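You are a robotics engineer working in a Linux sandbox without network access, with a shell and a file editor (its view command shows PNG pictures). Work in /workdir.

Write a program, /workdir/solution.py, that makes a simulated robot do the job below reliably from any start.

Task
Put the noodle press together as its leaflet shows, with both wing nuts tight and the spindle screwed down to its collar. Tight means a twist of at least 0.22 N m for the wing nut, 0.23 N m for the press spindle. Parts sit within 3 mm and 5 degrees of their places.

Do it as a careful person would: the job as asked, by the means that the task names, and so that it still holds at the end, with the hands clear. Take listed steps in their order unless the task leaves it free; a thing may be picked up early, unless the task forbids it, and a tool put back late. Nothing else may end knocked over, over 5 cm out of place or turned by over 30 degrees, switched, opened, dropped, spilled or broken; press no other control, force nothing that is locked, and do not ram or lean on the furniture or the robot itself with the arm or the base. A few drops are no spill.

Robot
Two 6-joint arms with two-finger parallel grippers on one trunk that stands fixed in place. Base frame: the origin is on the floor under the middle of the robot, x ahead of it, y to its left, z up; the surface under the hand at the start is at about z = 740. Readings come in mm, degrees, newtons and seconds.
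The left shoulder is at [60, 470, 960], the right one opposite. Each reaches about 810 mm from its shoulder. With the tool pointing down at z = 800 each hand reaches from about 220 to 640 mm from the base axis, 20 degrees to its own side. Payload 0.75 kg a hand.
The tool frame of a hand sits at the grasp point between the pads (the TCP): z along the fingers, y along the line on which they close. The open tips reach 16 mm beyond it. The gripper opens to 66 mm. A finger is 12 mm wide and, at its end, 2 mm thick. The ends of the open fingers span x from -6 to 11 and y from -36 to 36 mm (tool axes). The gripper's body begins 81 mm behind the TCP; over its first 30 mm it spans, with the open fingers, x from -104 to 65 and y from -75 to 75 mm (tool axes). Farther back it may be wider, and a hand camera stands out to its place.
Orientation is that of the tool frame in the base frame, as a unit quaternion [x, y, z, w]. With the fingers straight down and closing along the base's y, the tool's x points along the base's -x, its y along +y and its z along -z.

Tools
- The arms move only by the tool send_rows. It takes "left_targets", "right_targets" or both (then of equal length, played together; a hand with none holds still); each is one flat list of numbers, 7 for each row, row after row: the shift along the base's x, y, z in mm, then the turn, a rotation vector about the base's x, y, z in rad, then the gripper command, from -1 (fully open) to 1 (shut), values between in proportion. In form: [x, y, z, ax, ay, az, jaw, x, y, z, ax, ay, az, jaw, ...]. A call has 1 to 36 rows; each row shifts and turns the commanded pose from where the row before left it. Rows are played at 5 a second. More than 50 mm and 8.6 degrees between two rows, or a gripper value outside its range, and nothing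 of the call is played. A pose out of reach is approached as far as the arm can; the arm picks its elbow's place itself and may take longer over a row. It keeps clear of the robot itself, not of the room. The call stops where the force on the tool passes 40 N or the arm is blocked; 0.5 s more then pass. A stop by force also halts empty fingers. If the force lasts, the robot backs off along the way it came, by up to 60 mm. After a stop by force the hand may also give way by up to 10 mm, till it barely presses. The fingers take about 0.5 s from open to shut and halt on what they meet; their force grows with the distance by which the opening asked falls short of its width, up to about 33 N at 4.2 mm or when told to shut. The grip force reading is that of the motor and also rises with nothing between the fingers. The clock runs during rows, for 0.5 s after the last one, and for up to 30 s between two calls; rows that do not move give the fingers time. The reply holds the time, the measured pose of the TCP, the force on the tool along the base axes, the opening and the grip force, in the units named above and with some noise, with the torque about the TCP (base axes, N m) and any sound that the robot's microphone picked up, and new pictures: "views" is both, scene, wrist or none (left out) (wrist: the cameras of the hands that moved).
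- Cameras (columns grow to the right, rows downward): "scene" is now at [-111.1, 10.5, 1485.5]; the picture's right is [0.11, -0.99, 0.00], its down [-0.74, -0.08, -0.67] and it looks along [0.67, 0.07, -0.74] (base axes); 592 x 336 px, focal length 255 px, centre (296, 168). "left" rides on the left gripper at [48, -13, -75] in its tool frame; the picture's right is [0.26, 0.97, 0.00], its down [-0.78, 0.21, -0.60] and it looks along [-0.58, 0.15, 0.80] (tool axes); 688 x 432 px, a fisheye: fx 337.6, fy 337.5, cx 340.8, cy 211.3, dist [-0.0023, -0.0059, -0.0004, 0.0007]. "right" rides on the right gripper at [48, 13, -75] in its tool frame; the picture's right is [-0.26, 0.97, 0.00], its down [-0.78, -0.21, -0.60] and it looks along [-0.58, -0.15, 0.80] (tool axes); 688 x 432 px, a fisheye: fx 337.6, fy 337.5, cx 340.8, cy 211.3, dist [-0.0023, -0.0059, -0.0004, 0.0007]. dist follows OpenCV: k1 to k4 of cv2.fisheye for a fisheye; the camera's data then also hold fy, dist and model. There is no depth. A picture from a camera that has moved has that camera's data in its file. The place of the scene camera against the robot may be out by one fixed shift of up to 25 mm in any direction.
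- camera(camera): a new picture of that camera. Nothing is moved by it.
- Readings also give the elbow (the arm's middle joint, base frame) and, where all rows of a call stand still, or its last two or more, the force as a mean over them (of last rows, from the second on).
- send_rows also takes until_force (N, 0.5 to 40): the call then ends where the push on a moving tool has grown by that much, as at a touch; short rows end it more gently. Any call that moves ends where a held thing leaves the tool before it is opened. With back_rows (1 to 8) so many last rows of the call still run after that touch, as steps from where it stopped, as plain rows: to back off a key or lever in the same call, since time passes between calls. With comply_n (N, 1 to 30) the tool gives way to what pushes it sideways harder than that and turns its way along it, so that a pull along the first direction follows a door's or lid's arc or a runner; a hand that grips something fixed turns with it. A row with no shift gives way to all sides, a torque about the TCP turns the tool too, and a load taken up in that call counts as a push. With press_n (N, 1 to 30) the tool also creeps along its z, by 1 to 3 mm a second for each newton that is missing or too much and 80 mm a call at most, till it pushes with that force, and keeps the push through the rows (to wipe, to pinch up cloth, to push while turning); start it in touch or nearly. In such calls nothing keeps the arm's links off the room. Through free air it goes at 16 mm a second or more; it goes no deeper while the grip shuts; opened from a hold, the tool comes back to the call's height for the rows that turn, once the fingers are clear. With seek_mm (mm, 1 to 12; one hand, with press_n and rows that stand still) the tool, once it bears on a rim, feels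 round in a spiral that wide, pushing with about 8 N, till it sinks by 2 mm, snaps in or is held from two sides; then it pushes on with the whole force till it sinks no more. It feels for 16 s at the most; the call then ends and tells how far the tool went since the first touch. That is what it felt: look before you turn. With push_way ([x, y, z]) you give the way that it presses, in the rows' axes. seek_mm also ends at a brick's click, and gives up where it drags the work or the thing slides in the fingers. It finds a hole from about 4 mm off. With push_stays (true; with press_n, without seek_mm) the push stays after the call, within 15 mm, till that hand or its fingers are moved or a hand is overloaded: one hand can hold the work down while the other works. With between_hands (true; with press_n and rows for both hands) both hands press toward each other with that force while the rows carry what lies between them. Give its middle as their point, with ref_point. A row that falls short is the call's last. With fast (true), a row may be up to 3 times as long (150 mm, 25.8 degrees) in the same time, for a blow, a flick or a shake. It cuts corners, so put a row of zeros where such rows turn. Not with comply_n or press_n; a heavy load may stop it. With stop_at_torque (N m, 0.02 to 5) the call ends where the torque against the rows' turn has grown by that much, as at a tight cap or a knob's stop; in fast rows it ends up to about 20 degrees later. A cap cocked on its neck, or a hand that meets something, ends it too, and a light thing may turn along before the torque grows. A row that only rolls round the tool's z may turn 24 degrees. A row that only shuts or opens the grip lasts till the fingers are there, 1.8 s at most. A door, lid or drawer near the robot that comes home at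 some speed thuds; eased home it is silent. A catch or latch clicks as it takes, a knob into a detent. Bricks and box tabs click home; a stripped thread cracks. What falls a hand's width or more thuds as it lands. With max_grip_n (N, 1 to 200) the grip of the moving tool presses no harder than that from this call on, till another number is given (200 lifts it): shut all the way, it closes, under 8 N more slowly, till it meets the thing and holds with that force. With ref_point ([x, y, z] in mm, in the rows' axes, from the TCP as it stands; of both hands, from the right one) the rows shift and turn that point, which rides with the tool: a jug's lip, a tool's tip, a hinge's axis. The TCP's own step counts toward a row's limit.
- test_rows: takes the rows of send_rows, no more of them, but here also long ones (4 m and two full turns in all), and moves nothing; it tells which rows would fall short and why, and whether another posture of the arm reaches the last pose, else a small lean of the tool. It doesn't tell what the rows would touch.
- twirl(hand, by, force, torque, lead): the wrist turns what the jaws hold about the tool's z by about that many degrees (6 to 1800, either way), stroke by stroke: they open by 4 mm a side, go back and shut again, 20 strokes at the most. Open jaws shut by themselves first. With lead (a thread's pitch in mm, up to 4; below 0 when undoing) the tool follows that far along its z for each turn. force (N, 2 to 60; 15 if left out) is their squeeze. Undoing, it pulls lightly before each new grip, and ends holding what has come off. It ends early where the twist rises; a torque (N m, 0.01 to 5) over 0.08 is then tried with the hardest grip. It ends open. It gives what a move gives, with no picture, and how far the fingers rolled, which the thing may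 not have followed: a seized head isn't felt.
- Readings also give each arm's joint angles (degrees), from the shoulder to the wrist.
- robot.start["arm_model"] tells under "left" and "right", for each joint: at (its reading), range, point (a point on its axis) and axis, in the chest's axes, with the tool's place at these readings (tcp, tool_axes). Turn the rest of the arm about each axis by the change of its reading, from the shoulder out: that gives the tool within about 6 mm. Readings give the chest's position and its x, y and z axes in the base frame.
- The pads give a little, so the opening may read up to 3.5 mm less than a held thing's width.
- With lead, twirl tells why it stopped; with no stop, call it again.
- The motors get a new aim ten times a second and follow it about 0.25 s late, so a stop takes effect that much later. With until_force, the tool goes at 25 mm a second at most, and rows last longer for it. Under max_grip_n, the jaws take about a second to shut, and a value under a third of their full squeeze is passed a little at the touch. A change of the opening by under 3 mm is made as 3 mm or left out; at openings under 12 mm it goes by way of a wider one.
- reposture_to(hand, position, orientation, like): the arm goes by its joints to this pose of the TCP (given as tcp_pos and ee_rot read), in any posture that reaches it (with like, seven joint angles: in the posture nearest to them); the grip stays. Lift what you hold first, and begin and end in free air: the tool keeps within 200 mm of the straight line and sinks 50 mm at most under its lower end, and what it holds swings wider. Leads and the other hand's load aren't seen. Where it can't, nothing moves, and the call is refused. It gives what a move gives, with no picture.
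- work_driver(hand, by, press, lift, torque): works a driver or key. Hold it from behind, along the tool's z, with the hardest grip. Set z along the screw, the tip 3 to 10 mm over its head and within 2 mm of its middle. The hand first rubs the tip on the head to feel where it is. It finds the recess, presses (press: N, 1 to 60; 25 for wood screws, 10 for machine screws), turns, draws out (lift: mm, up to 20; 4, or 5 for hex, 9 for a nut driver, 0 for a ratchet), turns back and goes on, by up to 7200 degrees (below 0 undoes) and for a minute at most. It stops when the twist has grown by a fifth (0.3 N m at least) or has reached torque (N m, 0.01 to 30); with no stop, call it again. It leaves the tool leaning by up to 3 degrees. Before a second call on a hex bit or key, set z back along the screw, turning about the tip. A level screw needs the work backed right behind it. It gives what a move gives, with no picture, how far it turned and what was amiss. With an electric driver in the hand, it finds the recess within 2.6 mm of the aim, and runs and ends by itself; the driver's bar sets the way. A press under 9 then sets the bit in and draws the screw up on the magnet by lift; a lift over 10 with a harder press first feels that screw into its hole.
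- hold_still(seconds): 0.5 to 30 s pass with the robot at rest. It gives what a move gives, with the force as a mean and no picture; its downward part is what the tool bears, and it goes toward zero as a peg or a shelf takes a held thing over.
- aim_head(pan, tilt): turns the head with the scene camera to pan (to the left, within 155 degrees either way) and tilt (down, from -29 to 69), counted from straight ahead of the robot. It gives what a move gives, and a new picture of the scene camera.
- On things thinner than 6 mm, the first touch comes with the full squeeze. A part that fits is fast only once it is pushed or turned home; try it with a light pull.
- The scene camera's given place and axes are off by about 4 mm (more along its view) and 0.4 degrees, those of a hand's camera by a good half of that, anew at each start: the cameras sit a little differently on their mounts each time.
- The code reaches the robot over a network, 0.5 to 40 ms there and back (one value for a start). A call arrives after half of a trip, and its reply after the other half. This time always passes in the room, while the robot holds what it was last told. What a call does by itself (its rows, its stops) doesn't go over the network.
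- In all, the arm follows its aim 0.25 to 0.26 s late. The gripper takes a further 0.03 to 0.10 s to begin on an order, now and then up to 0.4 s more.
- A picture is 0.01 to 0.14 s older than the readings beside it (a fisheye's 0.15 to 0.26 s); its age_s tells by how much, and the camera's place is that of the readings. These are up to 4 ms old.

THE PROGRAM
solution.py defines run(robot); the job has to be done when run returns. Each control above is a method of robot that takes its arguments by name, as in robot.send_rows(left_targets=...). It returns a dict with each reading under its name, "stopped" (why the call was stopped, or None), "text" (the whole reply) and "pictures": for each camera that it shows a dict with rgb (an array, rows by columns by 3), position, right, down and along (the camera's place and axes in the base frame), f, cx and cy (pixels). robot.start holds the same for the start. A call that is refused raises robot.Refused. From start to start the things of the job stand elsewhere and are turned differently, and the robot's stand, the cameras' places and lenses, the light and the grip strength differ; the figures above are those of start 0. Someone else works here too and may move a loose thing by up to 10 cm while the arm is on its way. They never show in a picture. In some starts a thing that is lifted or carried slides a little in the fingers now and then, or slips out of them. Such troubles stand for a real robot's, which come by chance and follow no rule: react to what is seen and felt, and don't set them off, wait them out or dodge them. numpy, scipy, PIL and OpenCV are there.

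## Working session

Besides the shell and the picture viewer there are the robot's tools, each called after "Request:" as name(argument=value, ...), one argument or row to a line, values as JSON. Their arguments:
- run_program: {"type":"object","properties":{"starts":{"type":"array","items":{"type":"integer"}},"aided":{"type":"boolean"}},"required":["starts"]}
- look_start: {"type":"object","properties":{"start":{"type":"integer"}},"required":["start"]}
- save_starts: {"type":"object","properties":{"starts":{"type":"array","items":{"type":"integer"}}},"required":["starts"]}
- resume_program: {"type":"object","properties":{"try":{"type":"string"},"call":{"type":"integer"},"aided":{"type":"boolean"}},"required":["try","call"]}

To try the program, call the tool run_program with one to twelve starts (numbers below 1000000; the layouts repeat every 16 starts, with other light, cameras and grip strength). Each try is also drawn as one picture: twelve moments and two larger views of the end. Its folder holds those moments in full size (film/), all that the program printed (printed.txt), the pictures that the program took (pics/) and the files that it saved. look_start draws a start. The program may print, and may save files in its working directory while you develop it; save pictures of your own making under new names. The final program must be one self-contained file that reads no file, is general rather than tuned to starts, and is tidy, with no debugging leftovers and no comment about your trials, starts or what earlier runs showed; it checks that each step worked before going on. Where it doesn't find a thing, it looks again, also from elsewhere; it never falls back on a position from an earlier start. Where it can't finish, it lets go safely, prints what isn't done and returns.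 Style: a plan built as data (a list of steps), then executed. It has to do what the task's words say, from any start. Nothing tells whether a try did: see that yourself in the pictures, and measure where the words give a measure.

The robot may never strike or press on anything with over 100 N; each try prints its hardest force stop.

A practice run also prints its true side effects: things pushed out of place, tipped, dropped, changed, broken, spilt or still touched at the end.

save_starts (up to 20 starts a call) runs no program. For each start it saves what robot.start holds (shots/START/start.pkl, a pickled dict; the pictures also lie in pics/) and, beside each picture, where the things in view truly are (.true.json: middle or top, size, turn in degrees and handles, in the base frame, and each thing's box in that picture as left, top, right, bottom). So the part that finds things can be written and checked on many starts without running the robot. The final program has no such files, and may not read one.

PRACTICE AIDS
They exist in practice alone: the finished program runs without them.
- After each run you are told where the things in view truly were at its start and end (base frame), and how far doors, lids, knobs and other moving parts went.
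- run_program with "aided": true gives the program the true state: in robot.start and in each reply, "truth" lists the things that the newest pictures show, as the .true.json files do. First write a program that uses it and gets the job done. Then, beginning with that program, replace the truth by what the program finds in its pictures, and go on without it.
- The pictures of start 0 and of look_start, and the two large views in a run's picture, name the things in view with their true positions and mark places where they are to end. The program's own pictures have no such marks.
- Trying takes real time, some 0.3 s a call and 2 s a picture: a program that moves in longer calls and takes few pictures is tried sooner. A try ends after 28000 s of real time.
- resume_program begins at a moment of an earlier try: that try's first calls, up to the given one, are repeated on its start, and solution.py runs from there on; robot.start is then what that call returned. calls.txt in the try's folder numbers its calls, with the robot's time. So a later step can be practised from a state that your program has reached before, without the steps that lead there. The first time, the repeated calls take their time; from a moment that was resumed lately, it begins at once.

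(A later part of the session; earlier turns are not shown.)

```bash
cd /workdir && cat src/h_rig.py src/i_grasps.py src/j_layout.py src/j_search.py
```

```text
# -------------------------------------------------------- the robot, as a rig
FULL_OPENING = 66.0


class Setback(Exception):
    """Something didn't go as planned; the step may be tried again."""


class Blocked(Setback):
    """There is no free way."""


class Arm:
    """An arm's readings, and what it was last told.

    aim is where the joints would be if nothing held the hand back. They sag under the arm's weight, and friction
    leaves each of them short by its play; side (-1 to 1) is where in the play it stands. bias is what else is amiss.
    """
    PLAY = np.radians([0.29, 0.08, 0.45, 0.18, 0.05, 0.40])
    SWING = np.radians([0.7, 1.0, 0.8, 1.0, 0.8, 0.8])  # a turn that surely frees a joint
    STIFFNESS = np.array([43, 265, 227, 10, 37, 10.4])  # N m for each radian
    WEIGHT = np.array([0, 13.1, 7.3, 0, 0, 0])  # N at the wrist that the motors leave to each joint's stiffness

    def __init__(self, hand, reply):
        self.hand = hand
        self.q = self.aim = read_joints(hand, reply)
        self.side, self.bias = np.zeros(6), np.zeros(6)
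        self.opening, self.width = FULL_OPENING, reply[hand + "_gripper_width"]
        self.held, self.held_width = None, 0.0
        self.lens = View(reply["pictures"][hand])
        self.lens.pose = inv(forward(hand, self.q)) @ self.lens.pose
        self.mounts = [self.lens.pose]  # readings of the camera's pose in the tool frame
        self.asked = self.command()

    def sees(self, points):
        """Which points (in the tool frame) the camera has in view, past the open fingers."""
        flat, eye = points.reshape(-1, 3), self.lens.pose[:3, 3]
        free = np.isinf(self.lens.cast([(*body, 2.0) for body in hand_bodies(np.eye(4), FULL_OPENING)[1:]], unit(flat - eye))[0])
        return (free & self.lens.inside(self.lens.project(flat), 15)).reshape(points.shape[:-1])

    def command(self):
        """The pose to ask for, so that the joints come to rest at their aim."""
        tools = forward(self.hand, self.aim + 1e-4 * np.eye(7, 6))
        tip, wrist = (10 * (z[:6] - z[6]) for z in (tools[:, 2, 3], tools[:, 2, 3] - TOOL * tools[:, 2, 2]))
        torque = self.WEIGHT * wrist + 0.8 * (tip - wrist) + 0.5 * bool(self.held) * tip
        play = self.PLAY + np.radians([0, 1.5, 0, 0, 0, 0]) * np.abs(wrist)
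        return forward(self.hand, self.aim + self.bias + torque / self.STIFFNESS + play * self.side)

    def rows(self, path):
        """Rows that take the joints along a path of postures."""
        rows = []
        for q in path:
            moves = np.abs(q - self.aim) * LEVERS > 0.12
            self.side, self.aim = np.where(moves, np.sign(q - self.aim), self.side), np.where(moves, q, self.aim)
            before, self.asked = self.asked, self.command()
            rows.append([*difference(self.asked, before), 1 - 2 * self.opening / FULL_OPENING])
        return rows

    def learn(self):
        """Puts what the joints fell short by, in free air, down to bias."""
        self.bias, self.aim = self.bias + self.aim - self.q, self.q

    def relax(self):
        """From the next row on, the arm stays where it is and pushes nowhere."""
        self.aim, self.side = self.q, np.zeros(6)


def eased(length, step):
    """Shares of a way that start and end slowly and are at most one step apart."""
    n = int(np.ceil(length / step)) + 2 * (length > 0.5 * step) + (length == 0)
    speeds = np.minimum(np.minimum(np.arange(1, n + 1), np.arange(n, 0, -1) ** 1.5), 3)
    return np.cumsum(speeds) / speeds.sum()


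def between(A, B, shares):
    """Poses on the straight way from A to B."""
    d = difference(B, A)
    return np.array([pose(A[:3, 3] + s * d[:3], Rotation.from_rotvec(s * d[3:]).as_matrix() @ A[:3, :3]) for s in shares])


class Rig:
    """Moves the arms, takes pictures, and keeps what is believed about the robot and the things around it."""

    def __init__(self, robot):
        self.robot, self.reply = robot, robot.start
        self.arms = {hand: Arm(hand, robot.start) for hand in HANDS}
        self.belief = Belief()
        self.keep_out = []  # (shape, pose) of spaces that the arms stay out of

    def call(self, name, **arguments):
        self.reply = getattr(self.robot, name)(**arguments)
        for hand, arm in self.arms.items():
            q, arm.width = read_joints(hand, self.reply), self.reply[hand + "_gripper_width"]
            if np.abs(q - arm.q).max() > 1e-3:
                self.belief.moved(hand, np.linalg.norm(q - arm.q))
            arm.q = q
        return self.reply

    # Where things are.
    def tool(self, hand, x=None):
        return self.belief.tool(hand, self.arms[hand].q, x)

    def where(self, name, x=None):
        carrier = self.belief.carrier(name)
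        frame = np.eye(4) if carrier is None else self.tool(carrier, x) if carrier in HANDS else self.where(carrier, x)
        return frame @ self.belief.local(name, x)

    def grip(self, hand):
        """The held part's pose in the tool frame."""
        return self.belief.local(self.arms[hand].held)

    def bodies(self, but=()):
        return [(shape_of(name), self.where(name)) for name in self.belief.anchors if name not in but]

    def arm_bodies(self, hand):
        arm = self.arms[hand]
        forearm, tool = self.belief.links(hand, arm.q)
        upper = pose(shoulder(hand), align(Z, forearm[:3, 3] - shoulder(hand)))
        return hand_bodies(tool, arm.width) + [(LINK, forearm), (LINK, upper)]

    def clearance(self, hand, opening=None, bodies=None):
        """A function that tells the room which an arm, with what it holds, has in each of some postures."""
        arm = self.arms[hand]
        bodies = bodies or self.keep_out + self.bodies([arm.held]) + self.arm_bodies(other(hand))

        def room(q):
            forearms, tools = self.belief.links(hand, q)
            least = hand_clearance(forearms, tools, opening or (arm.width if arm.held else max(arm.opening, 1)), bodies).min(0)
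            if arm.held:
                least = np.minimum(least, PART_CLOUDS[kind_of(arm.held)].clearance(tools @ self.grip(hand), bodies))
            return least

        return room

    # Moving.
    def send(self, hand, rows, **options):
        """True if the rows were played to their end."""
        arm = self.arms[hand]
        for part in np.array_split(rows, (len(rows) + 35) // 36):
            reply = self.call("send_rows", **{hand + "_targets": part.ravel().tolist()}, **options)
            if reply["stopped"] or "out of reach" in reply["text"] or "press_n" in options:
                arm.relax()
                arm.asked = arm.command()
                return False
        return True

    def play(self, hand, path, still=1, touching=False, **options):
        """Sends an arm along a path. True if it wasn't stopped. With touching, a lag is put down to contact."""
        arm = self.arms[hand]
        done = self.send(hand, arm.rows([*path] + [path[-1] if len(path) else arm.aim] * still), **options)
        if done and not touching and len(path):
            arm.learn()
        return done

    def travel(self, hand, goal, speed=40.0):
        """Takes an arm to a posture, round all that is in the way."""
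        arm = self.arms[hand]
        ends, room = np.array([arm.aim, goal]), self.clearance(hand)
        room_at_ends = room(ends) - 0.5

        def free(q):
            away = np.linalg.norm((q[:, None] - ends) * LEVERS, axis=2)
            needed = np.minimum((room_at_ends + 0.1 * away).min(1), ROOMY - 1)
            return (room(q) > needed) & (np.isfinite(strain(q)) | (away.min(1) < 60))

        way = find_way(arm.aim, goal, free)
        if way is None:
            raise Blocked("no free way for the %s arm" % hand)
        path = []
        for a, b in zip(way, way[1:]):
            tools = forward(hand, np.linspace(a, b, 11))
            steps = np.array([difference(B, A) for A, B in zip(tools, tools[1:])])
            length = 10 * max(np.linalg.norm(steps[:, :3], axis=1).max(), 380 * np.linalg.norm(steps[:, 3:], axis=1).max())
            path += [a + s * (b - a) for s in eased(length, speed)]
        if not self.play(hand, path):
            raise Setback("the %s arm was stopped on its way" % hand)

    def line(self, hand, goal, speed=15.0):
        """The path that takes the tool straight to a pose."""
        start = self.belief.tool(hand, self.arms[hand].aim)
        d = difference(goal, start)
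        length = max(np.linalg.norm(d[:3]), 200 * np.linalg.norm(d[3:]))
        return self.belief.joints(hand, between(start, goal, eased(length, speed)))

    def glide(self, hand, goal, speed=15.0, **options):
        return self.play(hand, self.line(hand, goal, speed), **options)

    def settle(self, hand, goal, within=1.2, tries=5, back=Z):
        """Brings the tool to a pose in free air. Each try comes in the same way, so that friction errs alike."""
        arm, q = self.arms[hand], self.belief.joints(hand, goal)
        away = self.belief.joints(hand, shifted(goal, 12 * back)) - q
        away = np.where(away < 0, -1, 1) * np.maximum(np.abs(away), arm.SWING)
        for _ in range(tries):
            d = difference(goal, self.tool(hand))
            height = d[:3] @ back
            if np.linalg.norm(d[:3] - height * back) < within and abs(height) < 2 * within and np.linalg.norm(d[3:]) < within / 80:
                return True
            self.play(hand, [(arm.aim + q + away) / 2] + [q + share * away for share in (1, 1, 0.75, 0.5, 0.3, 0.15, 0.05, 0)])
        return False

    def stir(self, hand, down, sideways, rounds=2):
        """Pushes a part that is on its way in down with a light force, and to all sides in turn (N)."""
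        arm = self.arms[hand]
        give = jacobian(hand, arm.q)[:3] / 1000 / arm.STIFFNESS
        angles = np.arange(12 * rounds) * np.pi / 6
        forces = [(sideways * np.cos(a), sideways * np.sin(a), -down) for a in angles] + [(0, 0, -down)]
        self.play(hand, arm.q + np.array(forces) @ give, touching=True)

    def fingers(self, hand, opening, **options):
        arm = self.arms[hand]
        arm.relax()
        rows = arm.rows([arm.aim])
        arm.opening = float(np.clip(opening, 0, FULL_OPENING))
        self.send(hand, rows + arm.rows([arm.aim] * 2), **options)

    # Looking.
    def picture(self, camera, reply=None):
        """A view whose camera(x) gives its camera's pose for a state x of the belief."""
        if reply is None and camera == "scene":
            reply = self.robot.camera(camera=camera)
        elif reply is None:
            self.play(camera, [], views="wrist")
            reply = self.reply
        view, belief = View(reply["pictures"][camera]), self.belief
        view.owner, view.found, view.tried = camera, {}, {}
        if camera == "scene":
            read = view.pose
            view.camera = lambda x: read @ twist(belief.part(camera, "mount", x))
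        else:
            q, mounts = self.arms[camera].q, self.arms[camera].mounts
            mounts.append(inv(forward(camera, q)) @ view.pose)
            mount = mounts[0] @ twist(np.mean([untwist(inv(mounts[0]) @ T) for T in mounts], 0))
            view.camera = lambda x: belief.tool(camera, q, x) @ mount @ twist(belief.part(camera, "mount", x))
        return self.place(view)

    def place(self, view):
        view.pose = view.camera(self.belief.x)
        view.blockers = [(shape, T, 2.5) for hand in HANDS for shape, T in self.arm_bodies(hand)
                         if hand != view.owner or shape in FINGERS.values()]
        return view

    def gauge(self, view):
        """Corrects the place of a hand's camera by the outline of its own, empty fingers."""
        hand = view.owner

        def measure(spread):
            fit = Fit([view], hand_bodies(self.tool(hand), self.arms[hand].width)[1:], self.tool(hand), spread).search()
            return fit if fit.share > 0.5 else None

        view.blockers = []
        fit = self.belief.observe(lambda x: inv(view.camera(x)) @ self.tool(hand, x), measure)
        self.place(view)
        return fit

    def see(self, view, name):
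        """Corrects the belief by what a view shows of a thing. Gives the fit, or None if it didn't show."""
        shape = shape_of(name)

        def frame(x):
            return self.where(name, x) @ pose(shape.centre)

        def measure(spread):
            fit = Fit([view], [(shape, self.where(name))], frame(None), spread, self.bodies([name])).search()
            view.tried[name] = fit
            return fit if fit.support > (25 if name in ("base", "board") else 10) and fit.share > 0.27 and fit.z @ fit.z < 25 else None

        view.found[name] = self.belief.observe(lambda x: inv(view.camera(x)) @ frame(x), measure)
        self.place(view)
        return view.found[name]

    def look(self, camera, *names):
        """Takes a picture, and corrects the belief by the base and by the named things in it."""
        view = self.picture(camera)
        for name in ("base", *names):
            self.see(view, name)
        return view


def other(hand):
    return HANDS[1 - HANDS.index(hand)]


# -------------------------------------------------------------------- grasps
PAD = np.array([3.5, 0, 8.0])  # the middle of a finger's end, in the tool frame
GRASP = np.dtype([("tool", float, (4, 4)), ("cost", float), ("width", float), ("opening", float), ("fits", bool)])
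STOP_OVER = 2.5  # the cost of setting a part down on the way


def spins(count):
    return np.array([pose(R=rot(Z, 360 * k / count)) for k in range(count)])


def pinches(points, width, opening, leans, closing=X, approach=-Z, fits=True):
    """Grasps in a part's frame: the pads at one of the (x, y, z, cost) points, the tool leaning about the closing line."""
    leans = sorted({sign * lean for lean in leans for sign in (1, -1)})
    upright = np.c_[np.cross(closing, approach), closing, approach]
    return np.array([(pose(point[:3], rot(closing, lean) @ upright) @ pose(-PAD), point[3] + 0.3 * (lean / 60) ** 2, width, opening, fits)
                     for point in points for lean in leans], GRASP)


def lying(radius, middle):
    return pose(radius * Z, rot(X, 90)) @ pose(-middle * Z)


class Handling:
    """How a kind of part is held and fitted.

    turns: how often it is alike in a full turn; length: given if its two ends are alike; rests: how it can lie, besides upright;
    entry: how far over its seat it begins to go in; falls: the least and the most that it may be let go over its seat;
    span: how far its holes are from its middle; elevation: from how high its going in is best seen; slack: its play in its seat.
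    """

    def __init__(self, kind, grasps, turns, entry, elevation, slack, falls=(0, 0), span=0, length=0, rests=()):
        grasps = np.concatenate(grasps)
        self.grasps = grasps[PALM_CLOUD.clearance(grasps["tool"], [(KIT[kind], np.eye(4))]) > 4]
        self.turns, self.entry, self.elevation, self.falls, self.span = turns, entry, elevation, falls, span
        self.play = spread_of((slack, slack, 0.5), (0.3, 0.3, 0.3))
        self.likes = spins(turns)
        if length:
            self.likes = np.vstack([self.likes, self.likes @ about(length / 2 * Z, rot(X, 180))])
        self.rests = [np.eye(4), *rests]


def nut_grasps():
    """By the wings' tips; or, only to move it, by the hub's faces or from a corner of the hub to a corner of a wing."""
    return ([pinches([(0, y, 16, 0.2 * abs(y)) for y in (-3, 0, 3)], 40, 56, range(0, 151, 5))]
            + [pinches([(0, 4, 6, 0.5)], 12, 42, range(0, 56, 5), closing, -Y, False) for closing in (Z, -Z)]
            + [pinches([(-5.5 * side, 3, 10.9, 0.9 + abs(angle - 37) / 20)], 36.3, 54, range(0, 61, 5),
                       flip * rot(Y, side * angle) @ X, -Y, False) for side in (1, -1) for flip in (1, -1) for angle in (27, 37, 47)])


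HANDLING = {kind: Handling(kind, **how) for kind, how in {
    "cradle": dict(grasps=[pinches([(x, 0, z, 0.1 * (z - 10)) for x in (-27.6, 27.6) for z in (10.5, 12.5)], 6.7, 26, range(0, 51, 5))],
                   turns=2, entry=135, elevation=10, slack=0.3, falls=(0, 100), span=70),
    "die": dict(grasps=[pinches([(0, 0, 19, 0)], 58, 66, range(0, 71, 5)),
                        pinches([(x, 0, 21, 0.8) for x in (-27, 27)], 4, 20, range(0, 56, 5), fits=False)],
                turns=24, entry=8, elevation=22, slack=0.4),
    "barrel": dict(grasps=[pinches([(0, 0, 63, 0), (0, 0, 50, 0.1)], 48.8, 66, range(0, 91, 10))],
                   turns=24, entry=15.5, elevation=20, slack=1.0, length=75, rests=[lying(24.4, 37.5)]),
    "piston": dict(grasps=[pinches([(0, 0, 52, 0)], 41, 58, range(0, 91, 10))],
                   turns=24, entry=75, elevation=18, slack=0.6, falls=(36, 42), rests=[lying(20.5, 29)]),
    "sleeve": dict(grasps=[pinches([(0, 0, 76, 0), (0, 0, 60, 0.2)], 21.4, 38, range(0, 91, 10))],
                   turns=24, entry=121, elevation=10, slack=0.6, falls=(0, 30), length=90, rests=[lying(10.7, 45)]),
    "bar": dict(grasps=[pinches([(0, y, 12, (y / 50) ** 2) for y in range(-45, 46, 15)], 32, 50, range(0, 56, 5))],
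                turns=2, entry=31, elevation=10, slack=0.3, span=70),
    "nut": dict(grasps=nut_grasps(), turns=2, entry=8, elevation=12, slack=0.3, falls=(0, 2), rests=[lying(9, 11)]),
    "spindle": dict(grasps=[pinches([(0, y, 73, abs(y) / 50) for y in (-15, 0, 15)], 16, 34, range(0, 56, 5))],
                    turns=2, entry=8, elevation=25, slack=0.3),
}.items()}


def ease(rig, hand, parts, grasps, rises, bodies, slack=np.inf):
    """What it costs to hold parts at these poses by these grasps, at each of some rises and those before it.

    The result is rises x parts x grasps. The fingers are open by the slack, or as for taking the part.
    """
    tools = (parts[:, None] @ grasps["tool"]).reshape(-1, 4, 4)
    opening = np.tile(np.minimum(grasps["opening"], grasps["width"] + slack), len(parts))
    cost, room = np.where(tools[:, 2, 2] < -0.1, 0.0, np.inf), np.full((2, len(tools)), ROOMY)
    first, costs = None, []
    for rise in rises:
        q = rig.belief.joints(hand, pose(rise * Z) @ tools)
        first = q if first is None else first
        cost = np.maximum(cost, strain(q) + np.where(np.abs(q - first).max(1) < 1.2, 0, np.inf))
        ok = np.flatnonzero(np.isfinite(cost) & (room.min(0) > 0))
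        if len(ok):
            room[:, ok] = np.minimum(room[:, ok], hand_clearance(*rig.belief.links(hand, q[ok]), opening[ok], bodies))
        costs.append(np.where(room.min(0) > 0, cost + 0.8 * np.exp(-np.maximum(room, 0) / [[2], [6]]).sum(0), np.inf))
    return np.reshape(costs, (len(rises), len(parts), len(grasps)))


class Carry:
    """A way to move a part: with this hand, taking it as if it stood at start, by this grasp, to end.

    fall is how far over its seat it is let go, or None if end is only a stop-over; retreat is how far the hand then rises.
    """

    def __init__(self, cost, name, hand, start, grasp, end, fall=None):
        self.cost, self.name, self.hand, self.start, self.grasp, self.end, self.fall = cost, name, hand, start, grasp, end, fall
        self.retreat = 30 if fall is None else max(HANDLING[kind_of(name)].entry - fall, 25)


def lift_for(rig, name):
    """How far a part has to be lifted straight up to be free."""
    cloud, bodies = PART_CLOUDS[kind_of(name)], rig.bodies(but=[name])
    rises = np.arange(25, 170, 5.0)
    room = cloud.clearance(np.array([shifted(rig.where(name), rise * Z) for rise in rises]), bodies)
    return rises[np.argmax(room > 10)]


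def plan_carry(rig, name, seat, spots):
    """The best way to bring a part to its seat or, failing that, to a spot from which it can be brought there."""
    how, bodies = HANDLING[kind_of(name)], rig.keep_out + rig.bodies(but=[name])
    grasps, starts, ends = how.grasps, rig.where(name) @ how.likes, seat @ spins(2 if kind_of(name) in ("cradle", "bar") else 24)
    rises = np.linspace(max(lift_for(rig, name), 55), 0, 4)
    taking = {hand: ease(rig, hand, starts, grasps, rises, bodies)[-1] + grasps["cost"] for hand in HANDS}
    falls = np.unique(np.linspace(*how.falls, 1 + int(np.ceil(np.ptp(how.falls) / 10))))[::-1]
    rises = np.r_[np.arange(how.entry + 20, falls[0] + 5, -25), falls]
    putting = {hand: ease(rig, hand, ends, grasps, rises, bodies, 10)[-len(falls):] + (falls - falls[-1])[:, None, None] / 50
               + np.where(grasps["fits"], 0, np.inf) for hand in HANDS}
    plans = []
    for hand in HANDS:
        cost = taking[hand].min(0) + putting[hand]
        f, e, k = np.unravel_index(cost.argmin(), cost.shape)
        plans.append(Carry(cost[f, e, k], name, hand, starts[taking[hand][:, k].argmin()], grasps[k], ends[e], falls[f]))
    takes = {hand: cheapest(taking[hand].min(0)) for hand in HANDS}
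    onward_costs = {hand: putting[hand].min((0, 1)) + grasps["cost"] for hand in HANDS}
    puts = {hand: cheapest(onward_costs[hand], 100) for hand in HANDS}
    for spot in spots:
        if min(plan.cost for plan in plans) < STOP_OVER + 1 or not any(map(len, takes.values())):
            break
        for rest in how.rests:
            rests = pose(spot) @ spins(1 if how.turns > 2 and rest is how.rests[0] else 24) @ rest
            rests = rests[has_room(rig, name, rests)]
            if not len(rests):
                continue

            def there(hand, chosen):
                alike = (rests[:, None] @ how.likes).reshape(-1, 4, 4)
                return ease(rig, hand, alike, grasps[chosen], (50, 0), bodies)[-1].reshape(len(rests), len(how.likes), -1)

            onward = np.min([(there(hand, puts[hand]) + onward_costs[hand][puts[hand]]).min((1, 2), initial=np.inf) for hand in HANDS], 0)
            for hand in filter(lambda hand: len(takes[hand]), HANDS):
                cost = there(hand, takes[hand]) + taking[hand].min(0)[takes[hand]] + onward[:, None, None] + STOP_OVER
                r, s, k = np.unravel_index(cost.argmin(), cost.shape)
                best = takes[hand][k]
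                plans.append(Carry(cost[r, s, k], name, hand, starts[taking[hand][:, best].argmin()], grasps[best], rests[r] @ how.likes[s]))
    return min(plans, key=lambda plan: plan.cost)


def cheapest(costs, most=24):
    order = np.argsort(costs)[:most]
    return order[np.isfinite(costs[order])]


def has_room(rig, name, poses):
    """Whether a part at these poses lies wholly on the board, clear of all else."""
    corners = (inv(rig.where("board")) @ poses)[:, :2] @ np.c_[shape_of(name).corners, np.ones(len(shape_of(name).corners))].T
    on_board = np.all(np.abs(corners).max(2) < KIT["board"].corners.max(0)[:2] - 6, 1)
    return on_board & (PART_CLOUDS[kind_of(name)].clearance(poses, rig.keep_out[1:] + rig.bodies(but=(name, "board"))) > 8)


def free_spots(rig, name, count=4):
    """Places on the board for a stop-over, within easy reach of both hands and with room around them."""
    board = rig.where("board")
    grid = apply(board, [(x, y, 0) for x in range(-135, 136, 15) for y in range(-340, 341, 20)])
    grid = grid[np.any([has_room(rig, name, np.array([pose(p) @ spin for p in grid])) for spin in spins(4)[:2]], 0)]
    bodies = rig.keep_out[1:] + rig.bodies(but=(name, "board"))
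    room = np.min([shape.distance(apply(inv(T), grid + lift * Z)) for shape, T in bodies for lift in (5, 15)], 0)
    far = np.max([np.linalg.norm(grid - shoulder(hand), axis=1) for hand in HANDS], 0)
    score = np.minimum(room, 70) - 0.3 * np.maximum(far - 580, 0)
    for _ in range(count if len(grid) else 0):
        spot = grid[score.argmax()]
        score = score - 1000 * (np.linalg.norm(grid - spot, axis=1) < 80)
        yield spot


# ---------------------------------------------------------------- the bench
BOARD_TOP, TABLE_TOP = 752.0, 740.0
ROD = 70.0
SEATS = {  # where each part ends, from the middle of the base's underside
    "cradle": (0, 0, 75), "die": (0, 0, 81), "barrel": (0, 0, 89.5), "piston": (0, 0, 89.5),
    "sleeve left": (0, ROD, 89), "sleeve right": (0, -ROD, 89), "bar": (0, 0, 179),
    "nut left": (0, ROD, 202), "nut right": (0, -ROD, 202), "spindle": (0, 0, 187)}


def keep_out_zones(base):
    """The table, the robot's own deck and arm mounts, and what lies beyond the board's far and left edges."""
    leaflet, heap = Shape(), Shape()
    leaflet.hull(np.array([(x, y, z) for y in (-300, 340) for x, z in ((185, -12), (400, -12), (250, 260), (400, 260))]), WHITE)
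    heap.drum(95, -12, 135, RED, (167, 530))
    zones = [(block((-300, -1200, 640), (1200, 1200, TABLE_TOP)), np.eye(4)), (block((-300, -620, 640), (180, 620, 840)), np.eye(4)),
             (leaflet, base), (heap, base)]
    return zones + [(block((-75, -75, -130), (75, 75, 50)), pose(shoulder(hand))) for hand in HANDS]


# ------------------------------------------------------------ finding things
def yawed(turns, step, period=360):
    return [rot(Z, yaw) @ R for R in turns for yaw in np.arange(0, period, step)]


UPRIGHT, ON_SIDE, OVER = np.eye(3), rot(X, 90), rot(X, 180)
LIES = {  # the ways in which each kind of thing may lie
    "base": yawed([UPRIGHT], 10, 180), "stand": yawed([UPRIGHT], 10),
    "cradle": yawed([UPRIGHT], 10, 180), "bar": yawed([UPRIGHT, rot(Y, 90)], 10, 180), "die": [UPRIGHT, OVER],
    "barrel": [UPRIGHT] + yawed([ON_SIDE], 15, 180), "piston": [UPRIGHT] + yawed([ON_SIDE], 15, 180),
    "sleeve": [UPRIGHT] + yawed([ON_SIDE], 12, 180), "spindle": yawed([rot(Y, 95)], 15) + yawed([OVER], 15, 180),
    "nut": yawed([UPRIGHT], 20, 180) + yawed([ON_SIDE @ rot(Z, roll) for roll in (-21, 21)], 20)}


def resting(shape, R, point):
    """The pose of a shape, turned by R, whose middle is over a point and whose underside is level with it."""
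    return pose(point - R @ shape.centre + Z * (R[2] @ shape.centre - (shape.corners @ R[2]).min()), R)


def merit(fit):
    return fit.support - 0.3 * fit.expected


def sightings(view, shape, turns, floor, others, count):
    """The likeliest poses of a shape in a view, with their blur in mm. floor(points) is the height of what it may lie on there."""
    eye, colour = view.pose[:3, 3], shape.solids[0][3]
    scale = view.focal[0] / (1.2 * (eye[2] - BOARD_TOP))
    blur = min((2, 4, 8), key=lambda b: abs(np.log(20 * b / (shape.radius * scale))))
    tile = min(30 * blur, 72)
    pixels = np.stack(np.meshgrid(*(np.arange(tile / 2, size + tile / 4, tile) for size in view.size)), -1).reshape(-1, 2)
    steps = np.linspace(-tile / 2, tile / 2, 1 + int(tile / 1.4 / blur))
    grid = np.stack(np.meshgrid(steps, steps), -1).reshape(-1, 2)
    found = []
    for pixel in pixels:
        rays = view.rays(np.vstack([pixel, pixel + grid]))
        if rays[:, 2].max() > -0.25:
            continue
        places = eye + rays * (BOARD_TOP + shape.centre[2] / 2 - eye[2]) / rays[:, 2:]
        heights = floor(places[1:])
        usable = np.isfinite(heights) & view.inside(pixel + grid)
        if colour in (RED, YELLOW):
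            usable &= sample(view.patches(colour, 3 * blur), (pixel + grid)[None])[0] > 0.1
        if not usable.any():
            continue
        middle = np.r_[places[1:][usable, :2].mean(0), heights[usable].max()]
        moves = np.c_[places[1:, :2], heights][usable] - middle
        for R in turns:
            T = resting(shape, R, middle)
            edges = Edges(view, [(shape, T)], others, 1.5 * blur)
            if len(edges) > 8:
                shifts = np.tensordot(moves, edges.motion(pose(middle))[..., :3], (1, 2))
                score = (edges.coarse_scores(shifts, blur) - 0.2 * edges.weight.sum()) * blur
                found.append((score.max(), shifted(T, moves[score.argmax()])))
    chosen = []
    for _, T in sorted(found, key=lambda f: -f[0])[:20 * count]:
        near = [np.linalg.norm(apply(T, shape.centre) - apply(C, shape.centre)) < 0.5 * shape.radius for C in chosen]
        if sum(near) < 2 and len(chosen) < count:
            chosen.append(T)
    return [(T, blur / scale) for T in chosen]


def fit_near(views, shape, T, spread, others, tries=2):
    return Fit(views, [(shape, T)], pose(apply(T, shape.centre)), spread, others).search(tries)


def hunt(views, name, floor, others, count=4, askew=0.1):
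    """Fits of a thing that lies somewhere in the views, best first. With askew = 1 it may be propped up on something."""
    shape, fits = shape_of(name), []
    for view in views:
        for T, blur in sightings(view, shape, LIES[kind_of(name)], floor, others, count):
            spread = spread_of((blur + 3 * askew, blur + 3 * askew, 6 * askew), np.array([0, 0, 4]) + askew * min(12, 400 / shape.radius))
            fit = fit_near([view], shape, T, spread, others)
            if fit.share > 0.25 and all(body.distance(apply(inv(P) @ fit.pose, [shape.centre]))[0] > 0 for body, P in others):
                fits.append(fit_near(views, shape, fit.pose, spread, others))
    return sorted(fits, key=merit, reverse=True)
```

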